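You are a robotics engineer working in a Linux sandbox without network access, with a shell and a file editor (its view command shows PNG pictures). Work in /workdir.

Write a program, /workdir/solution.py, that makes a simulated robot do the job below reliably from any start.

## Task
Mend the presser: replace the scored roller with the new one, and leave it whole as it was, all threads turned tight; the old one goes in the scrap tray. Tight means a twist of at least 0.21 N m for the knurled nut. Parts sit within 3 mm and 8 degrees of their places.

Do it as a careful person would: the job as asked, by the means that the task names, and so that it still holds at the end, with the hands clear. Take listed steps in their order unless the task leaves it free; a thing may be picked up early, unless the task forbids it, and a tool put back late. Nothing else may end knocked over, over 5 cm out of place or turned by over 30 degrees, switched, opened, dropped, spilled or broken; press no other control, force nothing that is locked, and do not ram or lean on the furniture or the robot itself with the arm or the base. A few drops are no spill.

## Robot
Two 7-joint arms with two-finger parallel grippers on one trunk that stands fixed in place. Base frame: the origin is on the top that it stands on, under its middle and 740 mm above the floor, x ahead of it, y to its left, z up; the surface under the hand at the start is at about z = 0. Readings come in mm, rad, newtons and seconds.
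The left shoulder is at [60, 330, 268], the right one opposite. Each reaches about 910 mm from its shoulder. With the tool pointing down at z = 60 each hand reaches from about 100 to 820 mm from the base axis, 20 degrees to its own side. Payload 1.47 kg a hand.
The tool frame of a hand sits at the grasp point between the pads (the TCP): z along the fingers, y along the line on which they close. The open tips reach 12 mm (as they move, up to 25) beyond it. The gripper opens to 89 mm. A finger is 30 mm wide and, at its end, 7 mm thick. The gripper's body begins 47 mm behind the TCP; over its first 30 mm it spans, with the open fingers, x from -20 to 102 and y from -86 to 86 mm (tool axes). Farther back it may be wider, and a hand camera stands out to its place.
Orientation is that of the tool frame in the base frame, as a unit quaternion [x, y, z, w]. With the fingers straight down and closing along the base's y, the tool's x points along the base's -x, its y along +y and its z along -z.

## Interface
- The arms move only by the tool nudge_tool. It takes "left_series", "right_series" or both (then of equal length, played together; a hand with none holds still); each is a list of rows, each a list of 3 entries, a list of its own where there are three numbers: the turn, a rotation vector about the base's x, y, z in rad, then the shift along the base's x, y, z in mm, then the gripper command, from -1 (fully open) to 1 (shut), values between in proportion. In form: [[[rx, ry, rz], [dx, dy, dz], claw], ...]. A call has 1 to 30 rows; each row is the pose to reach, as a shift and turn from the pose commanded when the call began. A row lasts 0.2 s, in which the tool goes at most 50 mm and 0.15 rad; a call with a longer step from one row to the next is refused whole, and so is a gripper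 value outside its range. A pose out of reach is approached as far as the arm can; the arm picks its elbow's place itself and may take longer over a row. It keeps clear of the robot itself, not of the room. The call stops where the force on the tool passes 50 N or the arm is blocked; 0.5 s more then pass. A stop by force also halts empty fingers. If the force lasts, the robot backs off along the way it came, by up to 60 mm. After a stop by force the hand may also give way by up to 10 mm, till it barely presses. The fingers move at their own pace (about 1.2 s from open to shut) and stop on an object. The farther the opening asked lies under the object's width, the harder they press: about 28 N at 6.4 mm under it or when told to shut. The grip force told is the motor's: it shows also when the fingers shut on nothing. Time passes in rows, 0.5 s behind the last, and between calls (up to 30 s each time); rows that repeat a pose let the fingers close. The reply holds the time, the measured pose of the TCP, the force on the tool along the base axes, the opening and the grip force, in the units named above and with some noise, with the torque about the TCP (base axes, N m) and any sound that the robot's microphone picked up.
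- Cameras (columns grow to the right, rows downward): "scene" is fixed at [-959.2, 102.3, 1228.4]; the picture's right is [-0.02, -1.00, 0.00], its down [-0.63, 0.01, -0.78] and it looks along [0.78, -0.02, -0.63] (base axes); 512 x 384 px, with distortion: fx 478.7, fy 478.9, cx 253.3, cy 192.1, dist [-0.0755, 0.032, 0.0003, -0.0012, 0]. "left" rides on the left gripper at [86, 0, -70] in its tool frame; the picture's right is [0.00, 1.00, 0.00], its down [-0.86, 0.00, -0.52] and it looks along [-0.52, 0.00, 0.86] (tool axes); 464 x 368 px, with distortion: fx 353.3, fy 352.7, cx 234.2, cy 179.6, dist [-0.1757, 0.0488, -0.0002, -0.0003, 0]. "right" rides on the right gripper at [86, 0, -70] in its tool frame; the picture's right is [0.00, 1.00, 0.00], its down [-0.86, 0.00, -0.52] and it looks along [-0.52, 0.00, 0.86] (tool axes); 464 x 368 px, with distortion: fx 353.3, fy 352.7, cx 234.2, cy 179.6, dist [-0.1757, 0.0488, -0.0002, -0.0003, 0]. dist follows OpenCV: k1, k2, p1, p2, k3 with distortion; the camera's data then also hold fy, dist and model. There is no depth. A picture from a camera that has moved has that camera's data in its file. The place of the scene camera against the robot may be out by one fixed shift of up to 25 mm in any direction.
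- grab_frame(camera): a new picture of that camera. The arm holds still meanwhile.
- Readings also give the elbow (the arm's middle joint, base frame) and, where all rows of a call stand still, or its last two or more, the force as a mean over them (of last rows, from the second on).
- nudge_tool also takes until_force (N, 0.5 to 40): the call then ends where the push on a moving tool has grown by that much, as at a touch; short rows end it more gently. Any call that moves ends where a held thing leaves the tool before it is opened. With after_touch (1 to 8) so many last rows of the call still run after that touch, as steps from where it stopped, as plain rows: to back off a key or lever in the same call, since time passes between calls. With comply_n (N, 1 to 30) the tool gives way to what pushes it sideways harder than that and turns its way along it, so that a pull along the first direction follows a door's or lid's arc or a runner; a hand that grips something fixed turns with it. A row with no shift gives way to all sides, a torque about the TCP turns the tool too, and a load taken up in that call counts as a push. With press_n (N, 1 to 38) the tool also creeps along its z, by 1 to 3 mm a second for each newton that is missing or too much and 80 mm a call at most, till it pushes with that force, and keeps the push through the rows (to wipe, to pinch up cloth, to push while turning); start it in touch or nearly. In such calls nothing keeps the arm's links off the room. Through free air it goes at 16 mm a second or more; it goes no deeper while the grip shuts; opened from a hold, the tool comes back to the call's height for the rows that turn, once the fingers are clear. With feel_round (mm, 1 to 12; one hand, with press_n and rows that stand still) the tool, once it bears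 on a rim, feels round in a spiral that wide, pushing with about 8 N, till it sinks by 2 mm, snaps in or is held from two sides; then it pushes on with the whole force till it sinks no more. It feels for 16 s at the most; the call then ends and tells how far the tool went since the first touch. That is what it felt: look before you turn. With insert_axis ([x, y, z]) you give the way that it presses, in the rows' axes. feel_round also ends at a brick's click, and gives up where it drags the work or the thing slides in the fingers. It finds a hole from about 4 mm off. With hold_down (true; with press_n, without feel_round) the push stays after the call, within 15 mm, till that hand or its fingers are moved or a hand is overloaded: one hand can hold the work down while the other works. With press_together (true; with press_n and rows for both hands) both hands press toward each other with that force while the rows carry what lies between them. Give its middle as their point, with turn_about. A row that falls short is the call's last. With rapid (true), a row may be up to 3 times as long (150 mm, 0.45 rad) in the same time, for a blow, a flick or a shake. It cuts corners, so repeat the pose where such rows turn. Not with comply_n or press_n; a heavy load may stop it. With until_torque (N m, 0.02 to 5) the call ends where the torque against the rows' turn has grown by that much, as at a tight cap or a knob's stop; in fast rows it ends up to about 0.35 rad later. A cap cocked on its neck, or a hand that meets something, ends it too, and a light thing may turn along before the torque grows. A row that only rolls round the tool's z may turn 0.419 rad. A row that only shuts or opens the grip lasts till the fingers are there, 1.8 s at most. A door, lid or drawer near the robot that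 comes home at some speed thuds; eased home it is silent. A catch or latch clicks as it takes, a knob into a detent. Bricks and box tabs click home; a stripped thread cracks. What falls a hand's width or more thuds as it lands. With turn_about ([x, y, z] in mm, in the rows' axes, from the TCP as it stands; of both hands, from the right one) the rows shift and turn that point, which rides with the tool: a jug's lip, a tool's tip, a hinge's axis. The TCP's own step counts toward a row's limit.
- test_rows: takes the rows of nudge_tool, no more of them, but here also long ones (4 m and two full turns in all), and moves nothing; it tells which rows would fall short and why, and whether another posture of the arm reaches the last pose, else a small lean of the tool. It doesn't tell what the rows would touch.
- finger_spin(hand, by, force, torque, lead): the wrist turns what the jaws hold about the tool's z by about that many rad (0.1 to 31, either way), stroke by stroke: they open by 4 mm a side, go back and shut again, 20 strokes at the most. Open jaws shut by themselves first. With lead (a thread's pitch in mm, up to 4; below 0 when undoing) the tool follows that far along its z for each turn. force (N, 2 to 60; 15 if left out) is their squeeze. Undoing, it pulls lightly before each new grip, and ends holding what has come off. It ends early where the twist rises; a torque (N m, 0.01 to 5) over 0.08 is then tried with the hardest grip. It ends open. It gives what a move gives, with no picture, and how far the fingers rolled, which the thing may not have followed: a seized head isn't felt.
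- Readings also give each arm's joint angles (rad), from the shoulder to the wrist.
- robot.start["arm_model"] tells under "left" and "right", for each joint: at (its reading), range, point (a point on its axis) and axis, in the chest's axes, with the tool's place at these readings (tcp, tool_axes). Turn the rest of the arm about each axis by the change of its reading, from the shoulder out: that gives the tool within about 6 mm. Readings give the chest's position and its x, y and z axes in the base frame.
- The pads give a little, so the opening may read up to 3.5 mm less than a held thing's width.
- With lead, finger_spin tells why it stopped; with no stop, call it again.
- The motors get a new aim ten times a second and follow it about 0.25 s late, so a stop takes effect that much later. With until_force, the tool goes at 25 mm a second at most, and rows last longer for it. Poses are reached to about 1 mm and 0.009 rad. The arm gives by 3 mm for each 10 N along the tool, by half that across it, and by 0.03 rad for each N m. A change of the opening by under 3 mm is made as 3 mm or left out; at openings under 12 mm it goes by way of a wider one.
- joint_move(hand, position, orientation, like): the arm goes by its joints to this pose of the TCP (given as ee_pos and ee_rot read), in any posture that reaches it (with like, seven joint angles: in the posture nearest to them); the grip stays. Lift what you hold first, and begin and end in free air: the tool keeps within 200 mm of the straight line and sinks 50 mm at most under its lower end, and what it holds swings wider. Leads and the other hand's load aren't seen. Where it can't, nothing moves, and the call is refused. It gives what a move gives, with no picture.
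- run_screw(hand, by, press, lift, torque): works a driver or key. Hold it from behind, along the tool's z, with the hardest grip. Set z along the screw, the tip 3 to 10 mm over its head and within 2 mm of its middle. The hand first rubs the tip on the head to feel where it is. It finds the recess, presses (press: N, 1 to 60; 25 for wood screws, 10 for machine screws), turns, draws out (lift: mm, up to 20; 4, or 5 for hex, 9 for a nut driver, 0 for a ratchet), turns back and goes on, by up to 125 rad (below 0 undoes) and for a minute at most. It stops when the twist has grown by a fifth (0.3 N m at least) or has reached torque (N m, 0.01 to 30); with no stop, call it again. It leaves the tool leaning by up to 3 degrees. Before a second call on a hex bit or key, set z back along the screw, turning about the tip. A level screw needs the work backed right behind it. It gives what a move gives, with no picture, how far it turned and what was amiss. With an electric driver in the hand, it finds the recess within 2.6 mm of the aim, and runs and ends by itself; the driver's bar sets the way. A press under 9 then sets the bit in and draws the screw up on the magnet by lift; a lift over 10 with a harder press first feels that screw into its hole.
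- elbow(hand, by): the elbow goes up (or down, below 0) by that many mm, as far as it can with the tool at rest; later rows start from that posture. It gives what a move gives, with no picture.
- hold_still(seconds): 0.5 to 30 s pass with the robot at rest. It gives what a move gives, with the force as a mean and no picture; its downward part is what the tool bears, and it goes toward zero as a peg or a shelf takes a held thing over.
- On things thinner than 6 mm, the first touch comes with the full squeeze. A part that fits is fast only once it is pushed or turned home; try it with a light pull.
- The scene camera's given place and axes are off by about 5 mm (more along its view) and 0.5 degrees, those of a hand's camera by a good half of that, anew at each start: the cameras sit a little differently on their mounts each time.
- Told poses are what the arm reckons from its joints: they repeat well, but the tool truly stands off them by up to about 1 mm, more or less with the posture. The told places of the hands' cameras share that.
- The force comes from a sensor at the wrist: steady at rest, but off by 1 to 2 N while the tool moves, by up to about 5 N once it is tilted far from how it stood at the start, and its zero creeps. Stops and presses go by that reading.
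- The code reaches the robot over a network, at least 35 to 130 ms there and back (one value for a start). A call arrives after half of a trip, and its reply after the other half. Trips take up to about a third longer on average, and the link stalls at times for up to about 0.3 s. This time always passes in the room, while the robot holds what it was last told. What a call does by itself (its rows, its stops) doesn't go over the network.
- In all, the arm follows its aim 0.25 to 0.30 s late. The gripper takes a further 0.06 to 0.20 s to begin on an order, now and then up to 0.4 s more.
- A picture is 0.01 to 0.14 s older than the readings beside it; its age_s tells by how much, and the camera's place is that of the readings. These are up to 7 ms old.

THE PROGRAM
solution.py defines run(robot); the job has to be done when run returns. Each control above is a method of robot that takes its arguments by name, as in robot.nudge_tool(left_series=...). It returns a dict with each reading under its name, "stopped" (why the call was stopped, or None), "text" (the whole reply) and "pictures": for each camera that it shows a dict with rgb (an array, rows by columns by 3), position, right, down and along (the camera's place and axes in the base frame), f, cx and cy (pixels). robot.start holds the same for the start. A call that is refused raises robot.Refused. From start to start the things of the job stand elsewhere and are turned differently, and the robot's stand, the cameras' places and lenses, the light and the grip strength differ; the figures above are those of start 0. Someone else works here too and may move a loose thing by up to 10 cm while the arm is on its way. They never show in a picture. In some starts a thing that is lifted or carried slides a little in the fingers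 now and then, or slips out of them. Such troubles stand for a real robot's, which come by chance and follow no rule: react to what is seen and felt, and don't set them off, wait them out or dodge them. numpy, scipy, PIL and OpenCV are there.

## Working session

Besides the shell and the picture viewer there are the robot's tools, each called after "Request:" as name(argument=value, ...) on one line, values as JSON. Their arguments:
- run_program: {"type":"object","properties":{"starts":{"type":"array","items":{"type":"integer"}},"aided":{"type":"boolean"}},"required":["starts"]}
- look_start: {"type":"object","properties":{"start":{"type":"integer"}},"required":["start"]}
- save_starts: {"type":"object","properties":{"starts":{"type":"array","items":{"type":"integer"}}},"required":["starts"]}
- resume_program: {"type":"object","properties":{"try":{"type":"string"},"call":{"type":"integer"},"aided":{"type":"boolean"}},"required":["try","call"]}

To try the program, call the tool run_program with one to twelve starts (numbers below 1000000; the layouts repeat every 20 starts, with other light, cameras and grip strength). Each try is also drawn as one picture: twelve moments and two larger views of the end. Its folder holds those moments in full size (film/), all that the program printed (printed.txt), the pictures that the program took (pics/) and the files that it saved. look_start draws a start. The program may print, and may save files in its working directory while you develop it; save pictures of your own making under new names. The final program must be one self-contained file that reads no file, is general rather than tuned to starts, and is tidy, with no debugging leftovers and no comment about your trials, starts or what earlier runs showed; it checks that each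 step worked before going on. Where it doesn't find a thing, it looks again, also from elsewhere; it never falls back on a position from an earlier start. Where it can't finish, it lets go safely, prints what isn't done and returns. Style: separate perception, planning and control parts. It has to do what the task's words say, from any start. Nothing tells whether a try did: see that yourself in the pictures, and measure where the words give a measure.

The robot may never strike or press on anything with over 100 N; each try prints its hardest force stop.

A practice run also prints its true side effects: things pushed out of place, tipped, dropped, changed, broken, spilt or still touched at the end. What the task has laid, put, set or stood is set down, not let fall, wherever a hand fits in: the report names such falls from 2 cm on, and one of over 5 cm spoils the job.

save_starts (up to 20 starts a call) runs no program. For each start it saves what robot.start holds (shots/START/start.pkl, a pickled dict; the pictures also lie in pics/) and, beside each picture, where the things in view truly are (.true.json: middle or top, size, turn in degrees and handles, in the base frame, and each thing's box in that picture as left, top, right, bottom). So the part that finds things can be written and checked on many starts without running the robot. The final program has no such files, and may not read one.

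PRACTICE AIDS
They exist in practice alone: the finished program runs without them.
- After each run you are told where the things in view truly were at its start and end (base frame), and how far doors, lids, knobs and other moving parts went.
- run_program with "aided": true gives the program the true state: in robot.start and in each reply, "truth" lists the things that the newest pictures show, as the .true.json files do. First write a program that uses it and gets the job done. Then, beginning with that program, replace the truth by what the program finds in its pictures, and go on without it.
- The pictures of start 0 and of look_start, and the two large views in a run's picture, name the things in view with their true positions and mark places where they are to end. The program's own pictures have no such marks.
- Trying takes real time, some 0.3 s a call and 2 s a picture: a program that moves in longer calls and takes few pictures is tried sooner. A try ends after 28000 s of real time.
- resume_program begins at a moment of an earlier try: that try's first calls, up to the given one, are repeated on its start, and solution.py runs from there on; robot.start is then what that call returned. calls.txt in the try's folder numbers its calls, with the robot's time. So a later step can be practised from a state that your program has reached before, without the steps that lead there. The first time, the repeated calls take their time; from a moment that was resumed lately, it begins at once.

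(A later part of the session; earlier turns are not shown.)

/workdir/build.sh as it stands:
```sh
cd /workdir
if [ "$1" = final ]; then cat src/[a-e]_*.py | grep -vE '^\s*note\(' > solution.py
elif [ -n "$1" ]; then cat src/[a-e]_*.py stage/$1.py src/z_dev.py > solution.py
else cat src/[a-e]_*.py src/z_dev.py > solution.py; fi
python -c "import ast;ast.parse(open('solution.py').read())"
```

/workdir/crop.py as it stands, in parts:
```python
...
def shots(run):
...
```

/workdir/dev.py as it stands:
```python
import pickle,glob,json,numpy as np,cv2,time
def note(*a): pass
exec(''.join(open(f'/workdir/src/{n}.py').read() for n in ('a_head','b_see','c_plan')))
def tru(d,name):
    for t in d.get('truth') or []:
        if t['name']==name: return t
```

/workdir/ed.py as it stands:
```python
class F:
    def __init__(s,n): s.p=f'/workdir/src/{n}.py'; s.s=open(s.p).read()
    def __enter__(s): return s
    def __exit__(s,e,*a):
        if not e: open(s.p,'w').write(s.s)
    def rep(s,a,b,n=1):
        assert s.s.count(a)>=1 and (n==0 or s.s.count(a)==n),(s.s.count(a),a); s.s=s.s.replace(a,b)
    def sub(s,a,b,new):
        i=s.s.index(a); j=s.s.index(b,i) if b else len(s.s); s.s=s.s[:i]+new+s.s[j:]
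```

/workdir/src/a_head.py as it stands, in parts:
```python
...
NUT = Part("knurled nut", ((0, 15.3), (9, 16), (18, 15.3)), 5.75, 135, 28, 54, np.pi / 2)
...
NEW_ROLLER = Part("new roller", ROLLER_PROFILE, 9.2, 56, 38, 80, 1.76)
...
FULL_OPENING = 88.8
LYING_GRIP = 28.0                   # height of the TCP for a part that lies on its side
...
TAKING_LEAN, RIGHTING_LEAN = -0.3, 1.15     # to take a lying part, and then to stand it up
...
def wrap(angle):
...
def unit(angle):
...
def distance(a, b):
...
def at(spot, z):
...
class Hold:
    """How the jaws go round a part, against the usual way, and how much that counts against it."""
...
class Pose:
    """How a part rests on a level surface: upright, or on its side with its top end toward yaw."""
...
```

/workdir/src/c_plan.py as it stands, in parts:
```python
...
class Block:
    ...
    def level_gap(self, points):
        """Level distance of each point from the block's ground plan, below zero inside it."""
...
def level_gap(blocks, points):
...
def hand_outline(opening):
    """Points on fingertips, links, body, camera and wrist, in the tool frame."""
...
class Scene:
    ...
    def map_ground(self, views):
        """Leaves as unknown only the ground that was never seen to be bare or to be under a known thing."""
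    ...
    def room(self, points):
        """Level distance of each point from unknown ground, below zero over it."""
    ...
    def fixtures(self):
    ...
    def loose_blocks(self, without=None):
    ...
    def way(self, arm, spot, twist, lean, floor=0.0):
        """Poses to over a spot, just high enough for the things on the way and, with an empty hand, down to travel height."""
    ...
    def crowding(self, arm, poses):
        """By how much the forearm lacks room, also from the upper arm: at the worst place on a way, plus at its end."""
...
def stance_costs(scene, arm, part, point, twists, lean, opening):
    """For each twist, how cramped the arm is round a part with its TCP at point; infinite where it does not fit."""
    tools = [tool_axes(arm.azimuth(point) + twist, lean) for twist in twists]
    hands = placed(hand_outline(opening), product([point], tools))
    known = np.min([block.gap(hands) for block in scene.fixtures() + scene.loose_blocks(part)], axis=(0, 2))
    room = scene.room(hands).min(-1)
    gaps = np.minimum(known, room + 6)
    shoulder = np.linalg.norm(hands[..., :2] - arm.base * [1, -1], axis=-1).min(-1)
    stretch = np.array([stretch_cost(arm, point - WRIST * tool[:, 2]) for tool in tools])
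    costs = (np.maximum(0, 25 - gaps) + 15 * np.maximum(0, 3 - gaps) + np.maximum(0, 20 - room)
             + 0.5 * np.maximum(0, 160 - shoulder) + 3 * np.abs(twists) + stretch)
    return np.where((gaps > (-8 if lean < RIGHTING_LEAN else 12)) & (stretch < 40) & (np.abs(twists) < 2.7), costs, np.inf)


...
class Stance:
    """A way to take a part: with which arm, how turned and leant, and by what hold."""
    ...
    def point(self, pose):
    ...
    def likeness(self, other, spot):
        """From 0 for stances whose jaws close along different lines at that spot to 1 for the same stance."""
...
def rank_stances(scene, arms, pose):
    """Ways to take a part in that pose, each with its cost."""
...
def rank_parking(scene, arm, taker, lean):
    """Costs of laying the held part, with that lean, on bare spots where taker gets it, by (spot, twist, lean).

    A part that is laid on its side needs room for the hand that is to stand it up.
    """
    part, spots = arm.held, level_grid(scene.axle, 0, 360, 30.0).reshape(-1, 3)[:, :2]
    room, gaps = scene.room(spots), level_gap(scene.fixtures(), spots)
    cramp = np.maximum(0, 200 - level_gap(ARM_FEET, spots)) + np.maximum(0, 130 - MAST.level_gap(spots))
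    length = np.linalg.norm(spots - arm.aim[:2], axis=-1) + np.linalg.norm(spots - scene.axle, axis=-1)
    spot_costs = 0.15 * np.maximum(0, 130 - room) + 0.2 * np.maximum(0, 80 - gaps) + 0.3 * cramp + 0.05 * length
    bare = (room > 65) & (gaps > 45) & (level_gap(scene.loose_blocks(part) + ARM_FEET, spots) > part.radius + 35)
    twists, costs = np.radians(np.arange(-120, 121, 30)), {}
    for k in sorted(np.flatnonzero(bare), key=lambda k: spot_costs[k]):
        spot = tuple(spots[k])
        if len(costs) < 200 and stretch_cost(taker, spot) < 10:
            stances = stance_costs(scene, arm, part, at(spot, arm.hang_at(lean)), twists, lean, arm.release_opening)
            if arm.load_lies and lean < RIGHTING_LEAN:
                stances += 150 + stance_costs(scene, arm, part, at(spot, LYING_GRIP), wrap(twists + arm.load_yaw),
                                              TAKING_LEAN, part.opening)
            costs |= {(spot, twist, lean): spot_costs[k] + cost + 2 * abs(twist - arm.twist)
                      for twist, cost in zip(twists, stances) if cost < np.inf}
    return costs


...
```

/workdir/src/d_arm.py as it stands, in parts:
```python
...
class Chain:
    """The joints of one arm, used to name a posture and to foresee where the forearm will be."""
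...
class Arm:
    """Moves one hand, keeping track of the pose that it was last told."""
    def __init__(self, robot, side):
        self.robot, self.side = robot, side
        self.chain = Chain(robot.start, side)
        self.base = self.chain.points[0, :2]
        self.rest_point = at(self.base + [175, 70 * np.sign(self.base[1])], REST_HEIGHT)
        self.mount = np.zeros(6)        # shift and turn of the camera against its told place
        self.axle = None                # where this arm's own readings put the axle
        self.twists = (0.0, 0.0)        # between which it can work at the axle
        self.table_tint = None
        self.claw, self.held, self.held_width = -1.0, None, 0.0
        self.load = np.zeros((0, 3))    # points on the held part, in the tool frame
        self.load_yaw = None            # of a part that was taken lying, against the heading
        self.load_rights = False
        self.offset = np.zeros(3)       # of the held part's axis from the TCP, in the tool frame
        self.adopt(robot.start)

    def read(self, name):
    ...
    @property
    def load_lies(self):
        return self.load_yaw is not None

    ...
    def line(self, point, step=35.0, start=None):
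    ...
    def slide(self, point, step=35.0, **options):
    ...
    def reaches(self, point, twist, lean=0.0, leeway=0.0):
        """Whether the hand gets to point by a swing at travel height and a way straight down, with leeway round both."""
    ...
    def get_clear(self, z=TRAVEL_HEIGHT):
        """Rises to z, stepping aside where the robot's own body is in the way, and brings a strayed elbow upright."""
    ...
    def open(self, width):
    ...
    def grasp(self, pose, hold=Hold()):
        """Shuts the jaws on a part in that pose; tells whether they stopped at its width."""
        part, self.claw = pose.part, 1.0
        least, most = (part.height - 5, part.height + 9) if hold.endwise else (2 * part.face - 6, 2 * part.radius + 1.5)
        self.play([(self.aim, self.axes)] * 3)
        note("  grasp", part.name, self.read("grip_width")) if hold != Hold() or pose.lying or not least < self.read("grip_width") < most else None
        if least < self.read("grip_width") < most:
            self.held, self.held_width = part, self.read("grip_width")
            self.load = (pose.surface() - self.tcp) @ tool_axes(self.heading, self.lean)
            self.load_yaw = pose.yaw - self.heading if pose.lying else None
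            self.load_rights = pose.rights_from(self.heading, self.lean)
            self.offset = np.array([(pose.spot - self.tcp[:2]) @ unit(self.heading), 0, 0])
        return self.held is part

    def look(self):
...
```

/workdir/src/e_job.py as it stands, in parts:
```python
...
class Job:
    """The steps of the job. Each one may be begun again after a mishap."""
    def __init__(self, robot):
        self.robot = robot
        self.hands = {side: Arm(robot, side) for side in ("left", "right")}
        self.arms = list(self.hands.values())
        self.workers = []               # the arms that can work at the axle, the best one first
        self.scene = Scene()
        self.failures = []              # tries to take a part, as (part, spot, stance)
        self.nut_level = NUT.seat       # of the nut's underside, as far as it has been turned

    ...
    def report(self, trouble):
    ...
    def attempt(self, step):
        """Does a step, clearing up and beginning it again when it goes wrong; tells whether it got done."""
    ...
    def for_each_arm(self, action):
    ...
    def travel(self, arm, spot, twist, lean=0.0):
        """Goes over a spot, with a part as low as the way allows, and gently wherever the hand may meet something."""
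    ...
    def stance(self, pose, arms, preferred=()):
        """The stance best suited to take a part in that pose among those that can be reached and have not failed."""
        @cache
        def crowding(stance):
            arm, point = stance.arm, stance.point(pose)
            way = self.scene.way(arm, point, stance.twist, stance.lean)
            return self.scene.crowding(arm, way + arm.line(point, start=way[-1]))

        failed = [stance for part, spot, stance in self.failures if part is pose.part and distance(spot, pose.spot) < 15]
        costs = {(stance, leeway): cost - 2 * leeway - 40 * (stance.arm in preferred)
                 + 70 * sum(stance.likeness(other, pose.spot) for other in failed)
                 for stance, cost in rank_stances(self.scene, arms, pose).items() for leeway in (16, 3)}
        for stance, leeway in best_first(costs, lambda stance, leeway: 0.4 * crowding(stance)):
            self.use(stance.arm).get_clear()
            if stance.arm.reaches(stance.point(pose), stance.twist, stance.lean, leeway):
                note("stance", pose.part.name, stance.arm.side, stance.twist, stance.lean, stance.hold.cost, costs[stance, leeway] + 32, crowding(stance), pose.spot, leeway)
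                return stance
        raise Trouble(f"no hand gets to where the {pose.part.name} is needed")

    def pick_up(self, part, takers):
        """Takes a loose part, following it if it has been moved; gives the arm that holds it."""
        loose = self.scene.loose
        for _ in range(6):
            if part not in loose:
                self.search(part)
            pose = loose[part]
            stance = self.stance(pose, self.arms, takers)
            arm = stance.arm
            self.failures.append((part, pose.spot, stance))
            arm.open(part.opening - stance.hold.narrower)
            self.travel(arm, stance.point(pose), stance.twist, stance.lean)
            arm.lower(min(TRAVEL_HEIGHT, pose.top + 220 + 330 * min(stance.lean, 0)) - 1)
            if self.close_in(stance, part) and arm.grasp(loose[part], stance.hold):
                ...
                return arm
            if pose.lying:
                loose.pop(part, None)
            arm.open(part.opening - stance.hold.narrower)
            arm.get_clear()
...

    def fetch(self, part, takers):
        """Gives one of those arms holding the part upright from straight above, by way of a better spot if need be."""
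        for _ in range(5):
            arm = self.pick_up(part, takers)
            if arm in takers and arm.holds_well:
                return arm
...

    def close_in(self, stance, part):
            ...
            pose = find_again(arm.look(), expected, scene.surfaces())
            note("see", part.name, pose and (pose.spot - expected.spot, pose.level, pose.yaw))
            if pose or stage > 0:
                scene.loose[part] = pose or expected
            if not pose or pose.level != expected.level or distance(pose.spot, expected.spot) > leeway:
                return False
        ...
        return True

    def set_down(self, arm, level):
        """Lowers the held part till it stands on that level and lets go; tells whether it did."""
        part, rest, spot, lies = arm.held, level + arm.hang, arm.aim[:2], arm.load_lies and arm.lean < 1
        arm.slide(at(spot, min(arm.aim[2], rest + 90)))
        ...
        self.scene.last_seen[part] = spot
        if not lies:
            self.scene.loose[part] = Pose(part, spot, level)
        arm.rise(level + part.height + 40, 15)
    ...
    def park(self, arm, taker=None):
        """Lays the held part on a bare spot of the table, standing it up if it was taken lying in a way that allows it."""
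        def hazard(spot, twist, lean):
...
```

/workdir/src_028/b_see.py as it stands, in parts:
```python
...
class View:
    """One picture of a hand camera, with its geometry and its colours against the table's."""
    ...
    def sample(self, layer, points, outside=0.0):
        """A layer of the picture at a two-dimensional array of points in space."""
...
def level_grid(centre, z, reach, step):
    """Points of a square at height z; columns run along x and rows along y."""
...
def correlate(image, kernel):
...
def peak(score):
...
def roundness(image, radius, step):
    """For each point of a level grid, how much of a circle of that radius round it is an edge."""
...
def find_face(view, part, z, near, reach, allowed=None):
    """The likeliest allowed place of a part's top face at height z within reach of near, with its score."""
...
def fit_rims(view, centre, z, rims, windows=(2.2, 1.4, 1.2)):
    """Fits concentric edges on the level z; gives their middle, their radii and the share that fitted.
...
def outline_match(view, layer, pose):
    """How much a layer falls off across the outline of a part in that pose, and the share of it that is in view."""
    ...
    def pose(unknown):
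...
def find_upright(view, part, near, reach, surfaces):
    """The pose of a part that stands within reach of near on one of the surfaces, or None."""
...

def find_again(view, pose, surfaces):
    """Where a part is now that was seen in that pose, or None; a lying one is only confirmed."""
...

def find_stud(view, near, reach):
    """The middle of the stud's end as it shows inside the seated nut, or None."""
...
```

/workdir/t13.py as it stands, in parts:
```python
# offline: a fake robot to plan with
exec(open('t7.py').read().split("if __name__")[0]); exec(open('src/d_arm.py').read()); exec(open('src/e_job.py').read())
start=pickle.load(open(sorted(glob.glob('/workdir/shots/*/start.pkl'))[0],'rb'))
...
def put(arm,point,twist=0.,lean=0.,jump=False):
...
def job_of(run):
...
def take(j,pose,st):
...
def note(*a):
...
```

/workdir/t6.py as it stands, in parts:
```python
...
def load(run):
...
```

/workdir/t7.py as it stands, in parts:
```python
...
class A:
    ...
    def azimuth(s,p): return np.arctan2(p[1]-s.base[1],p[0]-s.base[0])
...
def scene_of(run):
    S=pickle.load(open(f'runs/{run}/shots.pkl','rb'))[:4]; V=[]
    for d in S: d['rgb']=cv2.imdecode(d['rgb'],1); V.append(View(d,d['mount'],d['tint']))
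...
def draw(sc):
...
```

View /workdir/pics/m.png

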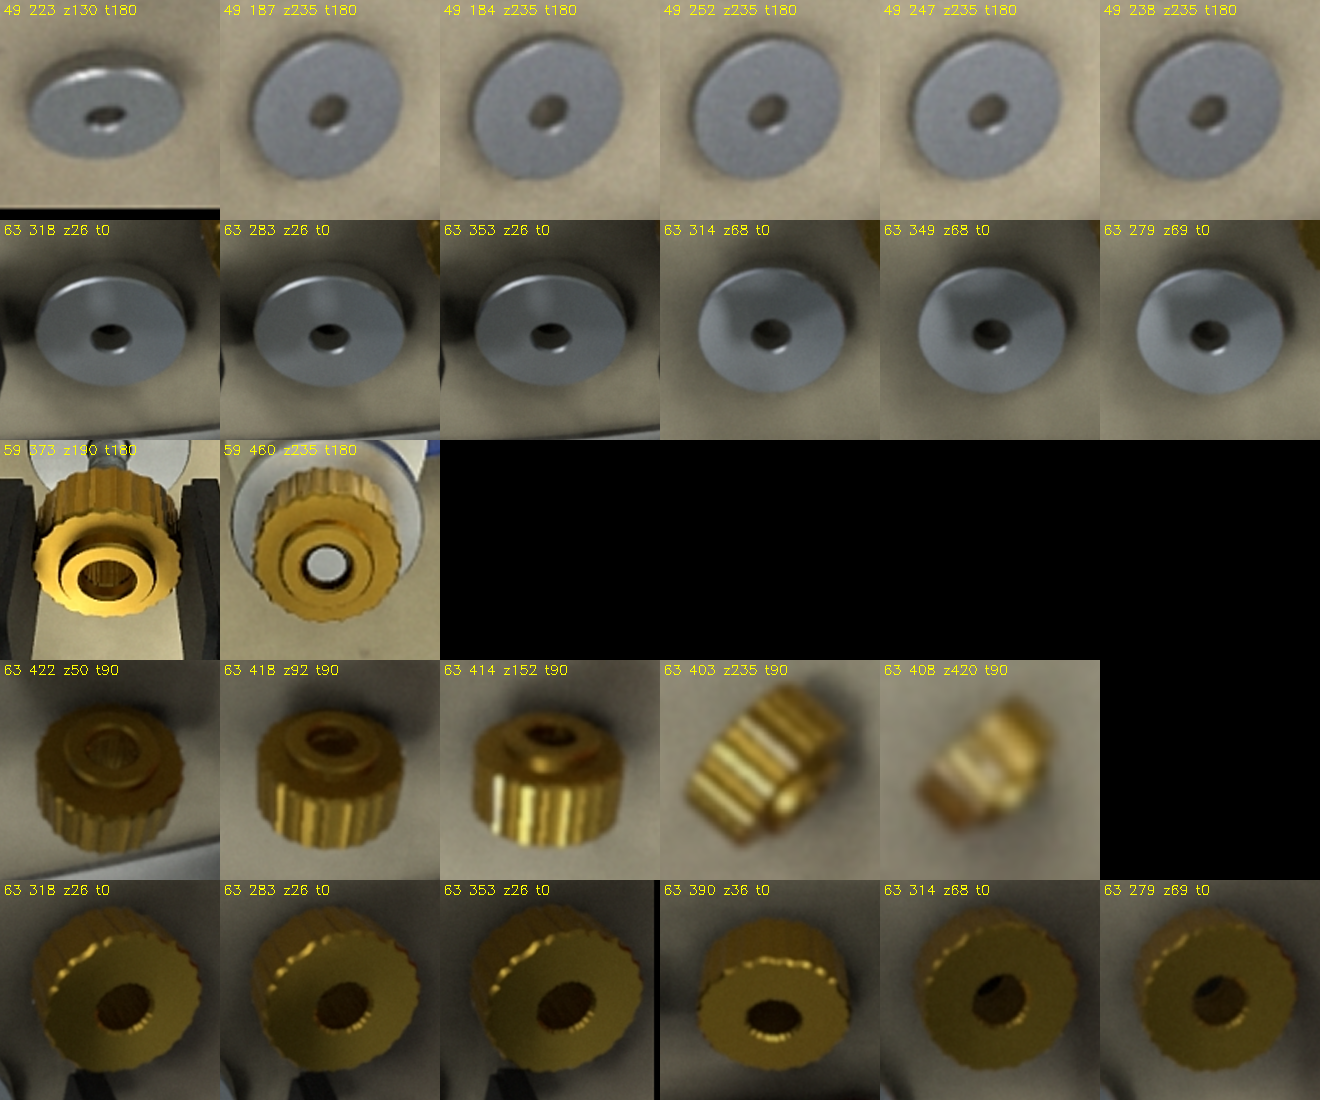

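```bash
cd /workdir && cat > t18.py <<'E'
exec(open('t7.py').read().split("if __name")[0]); exec(open('crop.py').read().split("if __name")[0].split('\n',2)[2])
run='029_start63'; S=list(shots(run)); V={d['n']:View(d,d['mount'],d['tint']) for d in S if d['fn']=='overview'}; D={d['n']:d for d in S}
sc=scene_of(run); T=[]
for k,extra in enumerate(([],[26,197,299,336,408,450])):
    for n in extra:
        sc.loose={NUT:Pose(NUT,np.array([369.,86]))} if n==450 else {}
        sc.map_ground([V[n]])
    G=level_grid((400,100),0,250,1.); im=np.full(G.shape[:2]+(3,),255,np.uint8); im[sc.room(G)<=0]=(170,170,170); im[level_gap(sc.fixtures()+sc.loose_blocks(),G)<0]=(200,120,60); im=np.ascontiguousarray(im[::-1]); P=lambda p:(int(p[0]-150),int(350-p[1]))
    for n,col in ((450,(0,0,255)),(456,(0,160,0)),(460,(255,0,255))):
        t=[t for t in D[n]['truth'] if t['name']=='leaflet'][0]; y=np.radians(t['yaw']); print(t)
        cv2.polylines(im,[np.array([P(np.array(t['centre'][:2])+a*210*unit(y)+b*96.5*unit(y+np.pi/2)) for a,b in((1,1),(1,-1),(-1,-1),(-1,1))])],True,col)
    d=D[460]; H=hand_outline(54)@Rotation.from_quat(d['rot']).as_matrix().T+d['pos']
    for h in H: cv2.circle(im,P(h),1,(0,0,0) if h[2]<170 else (0,140,255),-1)
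    C=Chain(pickle.load(open(sorted(glob.glob('/workdir/shots/*/start.pkl'))[0],'rb')),'left') if 'Chain' in globals() else None
    T.append(im)
cv2.imwrite('pics/m.png',np.hstack(T))
# boss size
for run,n in (('019_start59',373),('019_start59',460),('029_start63',500),('029_start63',469),('029_start63',460)):
    d=[d for d in shots(run) if d['n']==n][0]; v=View(d,d['mount'],d['tint']); t=[t for t in d['truth'] if t['name']=='knurled nut'][0]; z=t['centre'][2]+9
    g=level_grid(t['centre'],z,24,.5); im=v.sample(v.sharp,g); c=g[peak(roundness(im,5.75,.5)*roundness(im,10.2,.5))]
    c,r,s=fit_rims(v,c,z,[(5.75,1),(10.2,0)]); 
    print(n,np.round(c-t['centre'][:2],1),np.round(r,2),round(s,2),[(dz,np.round(fit_rims(v,c,z-dz,[(15.3,0)])[0]-c,1).tolist()) for dz in (3,4,5)])
E
python t18.py
```

```text
Traceback (most recent call last):
  File "/workdir/t18.py", line 10, in <module>
    t=[t for t in D[n]['truth'] if t['name']=='leaflet'][0]; y=np.radians(t['yaw']); print(t)
      ~~~~~~~~~~~~~~~~~~~~~~~~~~~~~~~~~~~~~~~~~~~~~~~~~~^^^
IndexError: list index out of range
```

View /workdir/pics/m.png

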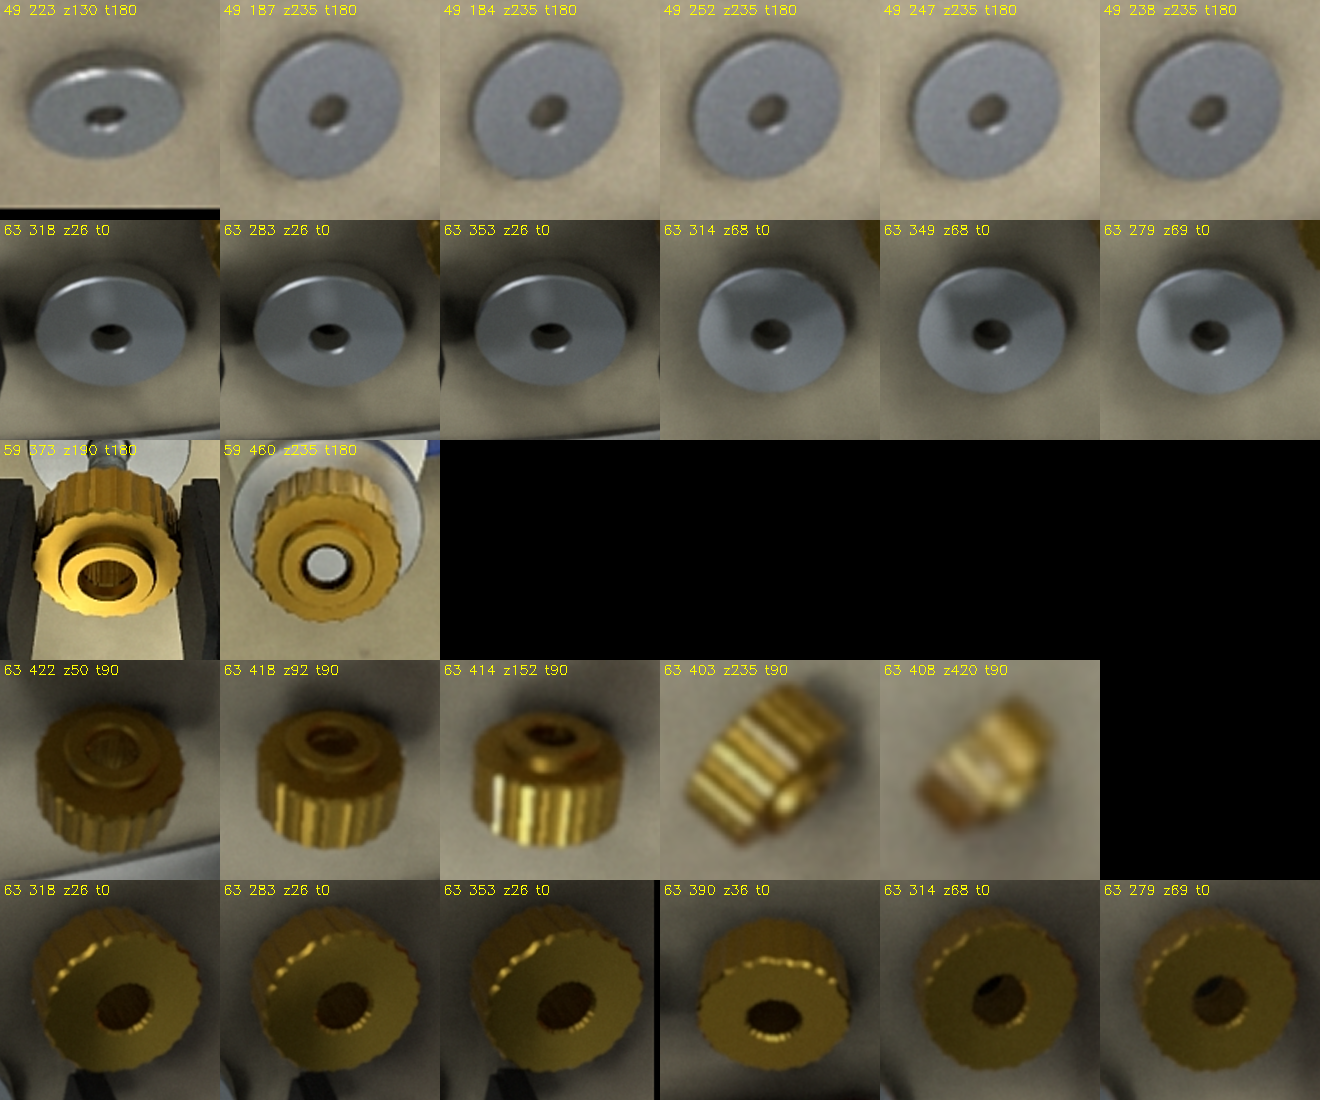

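```bash
cd /workdir && sed -i "s/((450,(0,0,255))/((min(n for n in D if any(t['name']=='leaflet' for t in D[n]['truth'])),(0,0,255))/" t18.py && python t18.py && echo ok
```

```text
{'name': 'leaflet', 'centre': [589.0, 151.0, 133.0], 'size': [420.0, 193.0, 265.0], 'yaw': -155.0, 'tilt': 0, 'foot_top_z': [0.0, 265.0]}
{'name': 'leaflet', 'centre': [597.0, 137.0, 133.0], 'size': [420.0, 193.0, 265.0], 'yaw': -151.0, 'tilt': 0, 'foot_top_z': [0.0, 265.0]}
{'name': 'leaflet', 'centre': [609.0, 123.0, 133.0], 'size': [420.0, 193.0, 265.0], 'yaw': -147.0, 'tilt': 0, 'foot_top_z': [0.0, 265.0]}
{'name': 'leaflet', 'centre': [589.0, 151.0, 133.0], 'size': [420.0, 193.0, 265.0], 'yaw': -155.0, 'tilt': 0, 'foot_top_z': [0.0, 265.0]}
{'name': 'leaflet', 'centre': [597.0, 137.0, 133.0], 'size': [420.0, 193.0, 265.0], 'yaw': -151.0, 'tilt': 0, 'foot_top_z': [0.0, 265.0]}
{'name': 'leaflet', 'centre': [609.0, 123.0, 133.0], 'size': [420.0, 193.0, 265.0], 'yaw': -147.0, 'tilt': 0, 'foot_top_z': [0.0, 265.0]}
373 [-0.7 -0. ] [5.96 9.59] 0.82 [(3, [0.1, 0.6]), (4, [0.2, -0.4]), (5, [0.3, -1.4])]
460 [-0.5  1. ] [5.54 9.51] 0.81 [(3, [0.0, 0.1]), (4, [-0.1, -0.4]), (5, [-0.2, -1.0])]
500 [-0.2  0.2] [4.99 9.56] 0.6 [(3, [-0.0, 0.5]), (4, [1.3, -0.4]), (5, [2.4, -1.2])]
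469 [-0.4  0.1] [ 5.28 10.58] 0.49 [(3, [-1.1, -0.3]), (4, [-0.1, -0.2]), (5, [0.9, -0.1])]
460 [-0.5  0.1] [ 5.26 10.18] 0.48 [(3, [-0.7, -0.5]), (4, [0.1, -0.2]), (5, [1.0, 0.2])]
ok
```

View /workdir/pics/m.png

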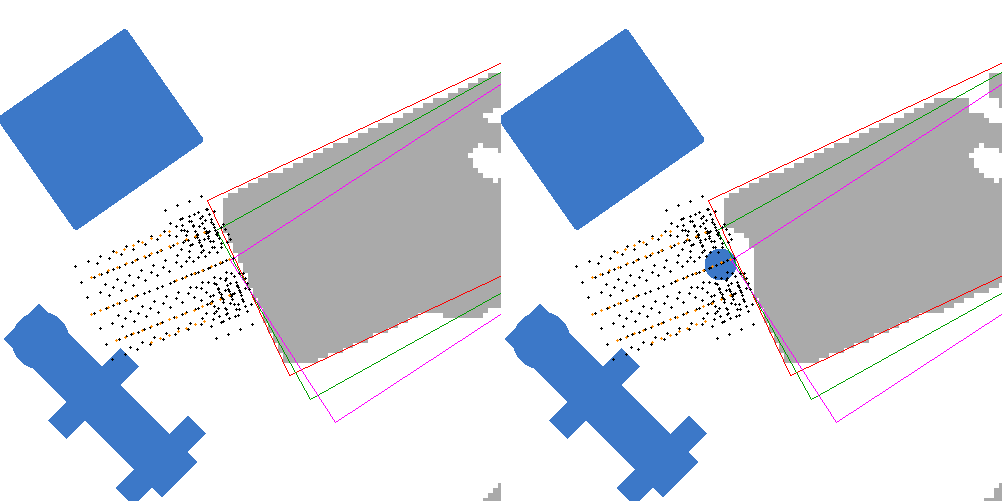

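```bash
cd /workdir && cat > e1.py <<'E'
from ed import F
with F('a_head') as f:
    f.rep("from dataclasses import dataclass\n","from dataclasses import dataclass, replace\n")
    f.rep('''    slant: float = 0.0  # of its axis from upright when it lies on its side; 0 if it cannot
''','''    slant: float = 0.0  # of its axis from upright when it lies on its side; 0 if it cannot
    waist: float = 0.0  # how far from its underside the TCP takes it then
''')
    f.rep('''((0, 15.3), (9, 16), (18, 15.3)), 5.75, 135, 28, 54, np.pi / 2)''','''((0, BOSS), (3.6, 15.3), (10, 16), (18, 15.3)), 5.75, 135, 28, 54, np.pi / 2, 20)''')
    f.rep("38, 80, 1.76)","38, 80, 1.76, 23)"); f.rep("51, 80, 1.76)","51, 80, 1.76, 23)")
    f.rep("ROLLER_PROFILE = (","BOSS = 9.7                          # radius of the collar on the nut's underside\nROLLER_PROFILE = (")
    f.rep("# to take a lying part, and then to stand it up","# to take a fallen part, and then to tip it toward upright")
    f.sub('@dataclass\nclass Pose:',None,'''@dataclass
class Pose:
    """How a part rests on a level surface: upright, upturned, or on its side with its top end toward yaw."""
    part: Part
    spot: np.ndarray    # under its middle
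    level: float = 0.0
    yaw: float | None = None
    upturned: bool = False

    @property
    def lying(self):
        return self.yaw is not None

    @property
    def fallen(self):
        return self.lying or self.upturned

    @property
    def top(self):
        return self.level + (2 * self.part.radius if self.lying else self.part.height)

    def axes(self):
        """The part's own axes as columns, the last one along its bore."""
        return Rotation.from_euler("ZY", [self.yaw, self.part.slant] if self.lying else [0, np.pi * self.upturned]).as_matrix()

    def end_for_end(self):
        return replace(self, yaw=wrap(self.yaw + np.pi)) if self.lying else replace(self, upturned=not self.upturned)

    def surface(self):
        """Points on rings round the part's side."""
        rays = unit(np.arange(20) * np.pi / 10)
        points = np.vstack([np.insert(radius * rays, 2, height - self.part.height / 2, axis=1)
                            for height, radius in self.part.profile]) @ self.axes().T
        return points + at(self.spot, self.level - points[:, 2].min())

    def rights_from(self, heading, lean):
        """Whether the part, taken with that heading and lean, gets a quarter turn nearer to upright at RIGHTING_LEAN."""
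        if self.lying:
            return bool(np.cos(heading - self.yaw) > 0.7 and RIGHTING_LEAN - lean > self.part.slant - 0.45)
        return self.upturned and RIGHTING_LEAN - lean > np.pi / 2 - 0.2

    def holds(self):
        """The holds to choose from: a tall part may also be taken by its upper end or, lying, by both ends."""
        holds = [Hold(), Hold(15, narrower=12)]
        if self.part.height > 60:
            holds.append(Hold(50, self.part.opening - FULL_OPENING, endwise=True) if self.lying else Hold(70, 16, higher=24))
        return holds

    def grip_point(self, hold=Hold(), lean=0.0):
        """Where the TCP goes to take the part; a leant hand needs more room for its fingertips."""
        part, base = self.part, self.level + hold.higher + 10 * abs(lean)
        if self.lying:
            return at(self.spot + unit(self.yaw) * (0 if hold.endwise else part.waist - part.height / 2), base + LYING_GRIP)
        return at(self.spot, base + part.grip - 2.5 * self.upturned)
''')
with F('b_see') as f:
    f.rep('''    shape = (np.maximum(roundness(image, part.bore, step), 0) + 0.1) * (np.maximum(roundness(image, part.face, step), 0) + 0.1)
''','''    rims = [roundness(image, radius, step) for radius in [part.face] + [BOSS] * (part is NUT)]
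    shape = roundness(image, part.bore, step) * np.max(rims, axis=0)
''')
    f.sub('''    return (correlate((gx * gx - gy''','def find_face','''    along = (correlate((gx * gx - gy * gy).sum(-1) * weight, band * np.cos(double))
             + correlate(2 * (gx * gy).sum(-1) * weight, band * np.sin(double)))
    return np.maximum(along / band.sum(), 0) + 0.1


''')
    f.rep('''how much of a circle of that radius round it is an edge."""''','''how much of a circle of that radius round it is an edge, from 0.1 up."""''')
    f.rep('''        yaw = unknown[2] / part.radius
        return Pose(part, unknown[:2] - unit(yaw) * part.height / 6, level, wrap(yaw))
''','''        return Pose(part, unknown[:2], level, wrap(unknown[2] / part.radius))
''')
E
python e1.py && cat > t19.py <<'E'
exec(open('crop.py').read().split("if __name")[0])
def scores(view,pose):
    axes=pose.axes(); middle=at(pose.spot,(pose.level+pose.top)/2); sight=view.position-middle; facing=sight@axes[:,2]
    grid=level_grid((0,0),np.sign(facing)*9,26,.5)@axes.T+middle; image=view.sample(view.sharp,grid)
    bore,boss,face=(roundness(image,r,.5) for r in (NUT.bore,BOSS,NUT.face)); k=peak(bore*np.maximum(boss,face))
    return np.linalg.norm(sight),abs(facing)/np.linalg.norm(sight),bore[k],boss[k],face[k],(bore*boss).max(),(bore*face).max()
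R=[]
for run in sorted(os.listdir('runs')):
    if run[:3] not in('018','019','020','029') or not os.path.exists(f'runs/{run}/shots.pkl'): continue
    for d in shots(run):
        t=[t for t in d.get('truth') or [] if t['name']=='knurled nut']
        if not t or d['pos'][2]>160 or t[0]['centre'][2]>20 or distance(t[0]['centre'],d['pos'])>25: continue
        t=t[0]; v=View(d,d['mount'],d['tint']); pose=Pose(NUT,np.array(t['centre'][:2]),t['centre'][2]-9) if abs(t['tilt']-90)>20 else Pose(NUT,np.array(t['centre'][:2]),0,0.)
        R.append((t['tilt'],*scores(v,pose),find_face(v,NUT,18,pose.spot,30)[1],int(run.split('start')[1]),d['n']))
R=np.array(R); np.set_printoptions(precision=2,suppress=True,linewidth=150)
print(R[R[:,0]>20]); U=R[R[:,0]<20]; print(len(U)); print(np.percentile(U,[0,5,50,95,100],axis=0)); print(U[np.argsort(-U[:,6]/U[:,7])[:5]])
E
grep -n "import os" dev.py || sed -i '1s/^/import os\n/' dev.py; python t19.py
```

```text
[[180.   169.53   0.83   0.87   0.58   0.79   0.62   0.69   0.85  49.   342.  ]
 [180.   136.49   0.73   0.81   0.75   0.21   0.61   0.51   0.71  49.   346.  ]
 [ 90.   200.85   0.5    0.91   0.51   0.6    0.46   0.55   0.58  63.   414.  ]
 [ 90.   151.36   0.66   0.9    0.81   0.67   0.73   0.61   0.78  63.   418.  ]
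 [ 90.   123.43   0.81   0.75   0.77   0.66   0.58   0.5    0.59  63.   422.  ]
 [180.   192.76   0.86   0.92   0.8    0.59   0.73   0.68   0.83  63.   456.  ]
 [180.   143.36   0.75   0.92   0.69   0.33   0.63   0.4    0.72  63.   460.  ]
 [180.   143.83   0.71   0.93   0.75   0.24   0.7    0.49   0.79  63.   469.  ]
 [180.   201.     0.86   1.06   0.9    0.5    0.95   0.9    0.95  63.   492.  ]
 [180.   154.37   0.73   1.05   0.91   0.36   0.96   0.7    0.93  63.   496.  ]
 [180.   128.02   0.56   0.92   0.81   0.23   0.74   0.35   0.82  63.   500.  ]
 [180.   159.26   0.79   0.99   0.74   0.33   0.73   0.54   0.77  63.   514.  ]
 [180.   129.46   0.64   0.99   0.81   0.3    0.8    0.45   0.83  63.   518.  ]
 [180.   202.49   0.85   1.09   0.9    0.54   0.98   0.85   0.94  63.   526.  ]
 [180.   154.09   0.73   1.06   0.92   0.37   0.97   0.7    0.93  63.   530.  ]
 [180.   127.48   0.55   0.78   0.82   0.2    0.64   0.36   0.79  63.   534.  ]
 [180.   202.42   0.85   1.03   0.9    0.46   0.92   0.8    0.89  63.   543.  ]
 [180.   154.38   0.73   0.88   0.84   0.18   0.74   0.53   0.77  63.   547.  ]
 [180.   127.96   0.55   1.     0.8    0.28   0.8    0.3    0.83  63.   551.  ]
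 [180.   202.88   0.85   0.99   0.76   0.55   0.75   0.65   0.77  63.   565.  ]
 [180.   154.21   0.73   1.     0.72   0.31   0.71   0.43   0.78  63.   569.  ]
 [180.   194.25   0.86   0.94   0.7    0.55   0.66   0.62   0.77  63.   581.  ]
 [180.   146.46   0.73   0.9    0.73   0.2    0.66   0.49   0.73  63.   585.  ]
 [180.   151.41   0.79   0.93   0.8    0.41   0.75   0.59   0.81  63.   601.  ]
 [180.   122.65   0.63   0.98   0.77   0.33   0.75   0.35   0.81  63.   605.  ]
 [180.   202.74   0.85   1.09   0.86   0.65   0.94   0.91   0.95  63.   620.  ]
 [180.   154.61   0.73   1.06   0.95   0.45   1.01   0.59   0.96  63.   624.  ]
 [180.   127.69   0.56   0.91   0.85   0.27   0.78   0.36   0.84  63.   628.  ]
 [180.   202.89   0.85   1.01   0.85   0.57   0.86   0.84   0.91  63.   637.  ]
 [180.   153.98   0.73   0.93   0.76   0.25   0.71   0.49   0.77  63.   641.  ]
 [180.   128.15   0.55   1.06   0.75   0.2    0.79   0.27   0.82  63.   645.  ]
 [180.   194.18   0.86   0.97   0.62   0.76   0.64   0.74   0.82  63.   663.  ]
 [180.   145.08   0.74   0.87   0.67   0.31   0.59   0.51   0.72  63.   667.  ]
 [180.   117.74   0.55   0.97   0.82   0.19   0.79   0.41   0.82  63.   671.  ]
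 [180.   150.84   0.79   0.91   0.63   0.46   0.57   0.47   0.7   63.   690.  ]
 [180.   120.95   0.64   0.92   0.75   0.32   0.69   0.36   0.75  63.   694.  ]
 [180.   151.06   0.79   0.98   0.87   0.45   0.85   0.58   0.86  63.   706.  ]
 [180.   122.33   0.63   0.96   0.78   0.27   0.75   0.39   0.83  63.   710.  ]
 [180.   202.49   0.85   1.06   0.94   0.69   1.     0.94   0.97  63.   724.  ]
 [180.   154.51   0.73   1.06   0.98   0.43   1.04   0.66   0.98  63.   728.  ]
 [180.   127.61   0.55   0.9    0.9    0.23   0.81   0.36   0.86  63.   732.  ]
 [180.   159.27   0.79   1.09   0.9    0.5    0.98   0.71   0.96  63.   744.  ]
 [180.   127.6    0.66   1.04   0.95   0.35   0.99   0.55   0.94  63.   748.  ]
 [180.   165.26   0.85   1.04   0.76   0.89   0.93   0.93   0.95  63.   773.  ]
 [180.   131.16   0.75   1.08   0.88   0.48   0.94   0.67   0.9   63.   777.  ]]
67
[[  0.   123.58   0.72   0.83   0.1    0.76   0.09   0.65   0.8    1.   272.  ]
 [  0.   127.07   0.73   0.88   0.1    0.78   0.12   0.7    0.85   4.2  287.  ]
 [  0.   157.17   0.83   1.02   0.1    0.87   0.15   0.89   0.95  48.   325.  ]
 [  0.   167.12   0.85   1.08   0.2    0.99   0.22   1.06   1.05  60.1  443.3 ]
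 [  0.   169.34   0.86   1.09   0.27   1.02   0.29   1.12   1.07  63.   943.  ]]
[[  0.   127.22   0.74   0.87   0.1    0.78   0.2    0.68   0.86  53.   307.  ]
 [  0.   160.68   0.85   1.04   0.25   0.87   0.26   0.9    0.97  56.   318.  ]
 [  0.   131.93   0.75   0.93   0.1    0.79   0.21   0.73   0.87  55.   325.  ]
 [  0.   166.58   0.86   1.07   0.27   0.97   0.29   1.04   1.02  54.   330.  ]
 [  0.   130.3    0.75   0.92   0.17   0.84   0.21   0.77   0.89  48.   306.  ]]
```

```bash
cd /workdir && cat > e1.py <<'E'
from ed import F
with F('a_head') as f:
    f.rep('''    def surface(self):
''','''    def matches(self, other, leeway):
        """Whether another pose has the same part on the same level, the same way round and within leeway."""
        return (self.part is other.part and self.level == other.level and distance(self.spot, other.spot) < leeway
                and self.axes()[:, 2] @ other.axes()[:, 2] > 0.7)

    def surface(self):
''')
with F('b_see') as f:
    f.sub('def find_again(','def find_stud(','''def other_way_round(view, pose):
    """Whether a close picture shows the nut's boss at the end where that pose has its plain face, or the reverse."""
    middle, axes = at(pose.spot, (pose.level + pose.top) / 2), pose.axes()
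    reach, facing = np.linalg.norm(view.position - middle), (view.position - middle) @ axes[:, 2]
    if reach > 210 or abs(facing) < 0.5 * reach:
        return False
    end = view.sample(view.sharp, middle + level_grid((0, 0), np.sign(facing) * NUT.height / 2, 26, 0.5) @ axes.T)
    boss, face = ((roundness(end, NUT.bore, 0.5) * roundness(end, radius, 0.5)).max() for radius in (BOSS, NUT.face))
    note("    boss", boss, face, reach, facing / reach) if pose.fallen or boss > 0.3 else None
    return max(boss, face) > 0.4 and (boss > 0.55 * face) == (facing > 0)


def find_again(view, pose, surfaces):
    """Where a part is now that was seen in that pose, or None; the place of a lying one is only confirmed."""
    if pose.lying:
        match, share = outline_match(view, likeness(view, pose.part), pose)
        note("    confirm", match, share)
        found = pose if match >= 0.35 * share else None
    else:
        found = find_upright(view, pose.part, pose.spot, 130, surfaces)
        found = found and replace(found, upturned=pose.upturned)
    return found.end_for_end() if found and found.part is NUT and other_way_round(view, found) else found


''')
with F('c_plan') as f:
    f.rep("gaps = np.minimum(known, room + 6)","gaps = np.minimum(known, room)")
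    f.rep("arm.load_lies","arm.load_fallen")
    f.rep("A part that is laid on its side needs room","A fallen part that is laid as it is needs room")
with F('d_arm') as f:
    f.s=f.s.replace("load_lies","load_fallen")
    f.rep("self.load_yaw = pose.yaw - self.heading if pose.lying else None","self.load_yaw = pose.yaw - self.heading if pose.lying else 0.0 if pose.upturned else None")
    f.rep("# of a part that was taken lying, against the heading","# from the heading to one that suits righting the part, if it was taken fallen")
with F('e_job') as f:
    f.rep("# tries to take a part, as (part, spot, stance)","# tries to take a part, as (pose, stance)")
    f.rep("failed = [stance for part, spot, stance in self.failures if part is pose.part and distance(spot, pose.spot) < 15]","failed = [stance for other, stance in self.failures if other.matches(pose, 15)]")
    f.rep("self.failures.append((part, pose.spot, stance))","self.failures.append((pose, stance))")
    f.rep('''            if pose.lying:
                loose.pop(part, None)
''','''            if pose.lying and loose.get(part) is pose:
                del loose[part]
''')
    f.rep("if not pose or pose.level != expected.level or distance(pose.spot, expected.spot) > leeway:","if not pose or not pose.matches(expected, leeway):")
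    f.rep("pose and (pose.spot - expected.spot, pose.level, pose.yaw))","pose and (pose.spot - expected.spot, pose.level, pose.yaw, pose.upturned))")
    f.rep("part, rest, spot, lies = arm.held, level + arm.hang, arm.aim[:2], arm.load_lies and arm.lean < 1","part, rest, spot = arm.held, level + arm.hang, arm.aim[:2]")
    f.rep("        if not lies:\n","        if not arm.load_fallen:\n")
    f.rep("if arm.load_lies and lean","if arm.load_fallen and lean")
    f.rep('standing it up if it was taken lying in a way that allows it','tipping it toward upright if it was taken in a way that allows it')
    f.rep('''        for _ in range(5):
            arm = self.pick_up(part, takers)''','''        for _ in range(7):
            arm = self.pick_up(part, takers)''')
E
cat ed.py; python e1.py && sh build.sh && cat > t17.py <<'E'
exec(open('t13.py').read().rsplit("if __name__",1)[0])
j=job_of('029_start7'); a=j.hands['right']; j.scene.loose={}; j.scene.axle_bare=True; pose=Pose(NEW_ROLLER,np.array((368.,-260)))
put(a,np.array([368,-260,235.]),.52,-.3)
for st,c in sorted(rank_stances(j.scene,j.arms,pose).items(),key=lambda k:k[1])[:14]:
    p=st.point(pose); w=j.scene.way(st.arm,p,st.twist,st.lean); print(st.arm.side,round(st.twist,2),st.lean,st.hold.cost,round(c),round(j.scene.crowding(st.arm,w+st.arm.line(p,start=w[-1]))))
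j=job_of('029_start7'); a=j.hands['right']; j.scene.axle_bare=True; pose=j.scene.loose.pop(NEW_ROLLER); take(j,pose,Stance(a,-.79,-.45,Hold()))
C=rank_parking(j.scene,a,a,-.45)
for k,c in sorted(C.items(),key=lambda k:k[1])[:16]:
    w=j.scene.way(a,*k); print(np.round(k[0]),round(k[1],2),round(c),round(j.scene.crowding(a,w+a.line(at(k[0],58),start=w[-1]))))
im,P=draw(j.scene); cv2.imwrite('pics/m.png',cv2.resize(im,None,fx=1.6,fy=1.6))
E
python t17.py; sed -n 1,14p runs/029_start7/log.txt | cut -c1-120
```

```text
class F:
    def __init__(s,n): s.p=f'/workdir/src/{n}.py'; s.s=open(s.p).read()
    def __enter__(s): return s
    def __exit__(s,e,*a):
        if not e: open(s.p,'w').write(s.s)
    def rep(s,a,b,n=1):
        assert s.s.count(a)>=1 and (n==0 or s.s.count(a)==n),(s.s.count(a),a); s.s=s.s.replace(a,b)
    def sub(s,a,b,new):
        i=s.s.index(a); j=s.s.index(b,i) if b else len(s.s); s.s=s.s[:i]+new+s.s[j:]
right 1.05 0.0 0.0 4 109
right 0.79 0.0 0.0 8 102
right 1.31 0.0 0.0 10 109
right 0.52 0.0 0.0 18 102
right 0.52 -0.17 0.0 19 70
right 1.05 0.0 15 19 109
right 0.79 -0.17 0.0 20 63
right 1.05 -0.17 0.0 21 65
right 0.79 0.0 15 23 102
right 0.26 0.0 0.0 25 102
right 1.31 0.0 15 25 109
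right 0.26 -0.17 0.0 27 77
right 1.31 -0.17 0.0 28 66
right 1.57 -0.17 0.0 30 76
[ 370. -230.] 0.0 39 60
[190. 100.] 0.0 39 126
[220. 100.] -1.05 42 109
[ 340. -230.] 0.0 45 57
[ 370. -260.] 0.52 47 57
[160. 100.] -0.52 47 124
[130. 100.] -1.05 49 108
[130. 100.] -1.57 50 110
[130. 100.] -0.52 50 119
[220. 130.] -1.57 51 122
[ 340. -200.] -0.52 51 57
[220. 130.] 0.0 51 116
[ 430. -140.] -2.09 52 57
[130. 100.] 1.57 53 78
[160. 100.] -1.57 53 106
[160. 100.] 1.57 53 79
0 0s STEP finding the presser, the tray and the new roller
22 31s     face new roller [661.90 221.70] 0.00 0.07
22 31s search new roller 0.33 [[104.64 342.40] 0.00 -1.28]
22 31s     face new roller [543.90 74.30] 0.00 0.25
22 31s search new roller 0.31 [[97.04 -139.63] 0.00 2.81]
22 31s     face new roller [534.80 41.00] 0.00 0.32
22 31s search new roller 0.35 [[126.61 284.70] 0.00 -2.57]
22 31s     face new roller [61.10 -147.40] 0.00 1.06
22 31s search new roller 1.00 [[60.64 -146.99] 0.00 None]
37 45s twists left [-1.40 2.10]
50 45s twists right [-2.10 1.40]
72 76s cal left 7 [188.36 9.80] [-0.68 -1.84 -0.76] [0.01 -0.09 -0.07]
97 114s cal right 7 [188.08 9.70] [-0.99 -1.50 -1.46] [-0.04 0.26 0.10]
97 114s STEP taking off the nut
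```

```bash
cd /workdir && cat > e1.py <<'E'
from ed import F
with F('e_job') as f:
    f.rep('''STATIONS = [("left", (340, 400)), ("left", (250, 150)), ("right", (330, 20)), ("right", (190, -110))]
MORE_STATIONS = [("right", (330, -200)), ("right", (480, 0)), ("left", (480, 250)), ("left", (200, 560))]''',
'''STATIONS = [("left", (340, 400)), ("left", (250, 150)), ("right", (330, 20)), ("right", (190, -110)), ("right", (320, -290))]
MORE_STATIONS = [("right", (480, 0)), ("left", (480, 250)), ("left", (200, 560))]''')
    f.rep('''                del loose[part], self.failures[-1]
''','''                del loose[part]
                if arm.holds_well:
                    self.failures.pop()
''')
    f.rep("# tries to take a part, as (pose, stance)","# tries that did not give a good hold on a part, as (pose, stance)")
E
python e1.py && cat > stage/drop.py <<'E'

def run(robot):
    """dev: lets the nut or another part fall in random ways and has it fetched again"""
    job = Job(robot); rng = np.random.default_rng(int(abs(robot.start['left_ee_pos'][0] * 10 + robot.start['right_ee_pos'][1] * 1000)) + SEED)
    job.attempt(job.get_ready); scene = job.scene
    if PART is NUT: job.attempt(job.remove_nut)
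    for k in range(ROUNDS):
        note('STEP', 'round %d' % k); got = []
        if not job.attempt(lambda: got.append(job.fetch(PART, job.workers))): print('round', k, 'FAILED'); break
        arm = got[-1]; t = [t for t in arm.robot.grab_frame.__call__ and [arm.look()] and SHOTS[-1]['truth'] if t['name'] == PART.name.replace('new ', '')]
        print('round', k, 'tilt in hand', [x['tilt'] for x in t])
        if k == ROUNDS - 1: job.park(arm); print('all rounds done'); break
        try:
            for _ in range(400):
                spot = scene.axle + rng.uniform(-200, 200, 2); lean = rng.choice([1.3, 1.4]); twist = rng.uniform(-2, 2); z = rng.uniform(60, 130)
                if scene.room(spot) < 110 or level_gap(scene.fixtures() + scene.loose_blocks(), spot) < 55: continue
                if stance_costs(scene, arm, PART, at(spot, z), np.array([twist]), lean, PART.opening)[0] < 60 and scene.crowding(arm, (w := scene.way(arm, spot, twist, lean)) + arm.line(at(spot, z), start=w[-1])) == 0 and arm.reaches(at(spot, z), twist, lean, 10): break
            else: print('no place'); job.park(arm); continue
            note('LAY', spot, twist, lean, z, np.degrees(arm.azimuth(spot) + twist))
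            job.travel(arm, spot, twist, lean); arm.slide(at(spot, z)); arm.open(88); arm.get_clear()
            scene.last_seen[PART] = spot
        except Trouble as t:
            job.report(t); job.for_each_arm(job.empty_hand)
    job.for_each_arm(Arm.rest)
SEED, PART, ROUNDS = 0, NUT, 5
E
sed -i 's/\[:4\]; V=\[\]/[:5]; S=[d for d in S if d["fn"]=="overview" and d["n"]<30]; V=[]/' t7.py; sh build.sh drop
```

```text
(no output)
```

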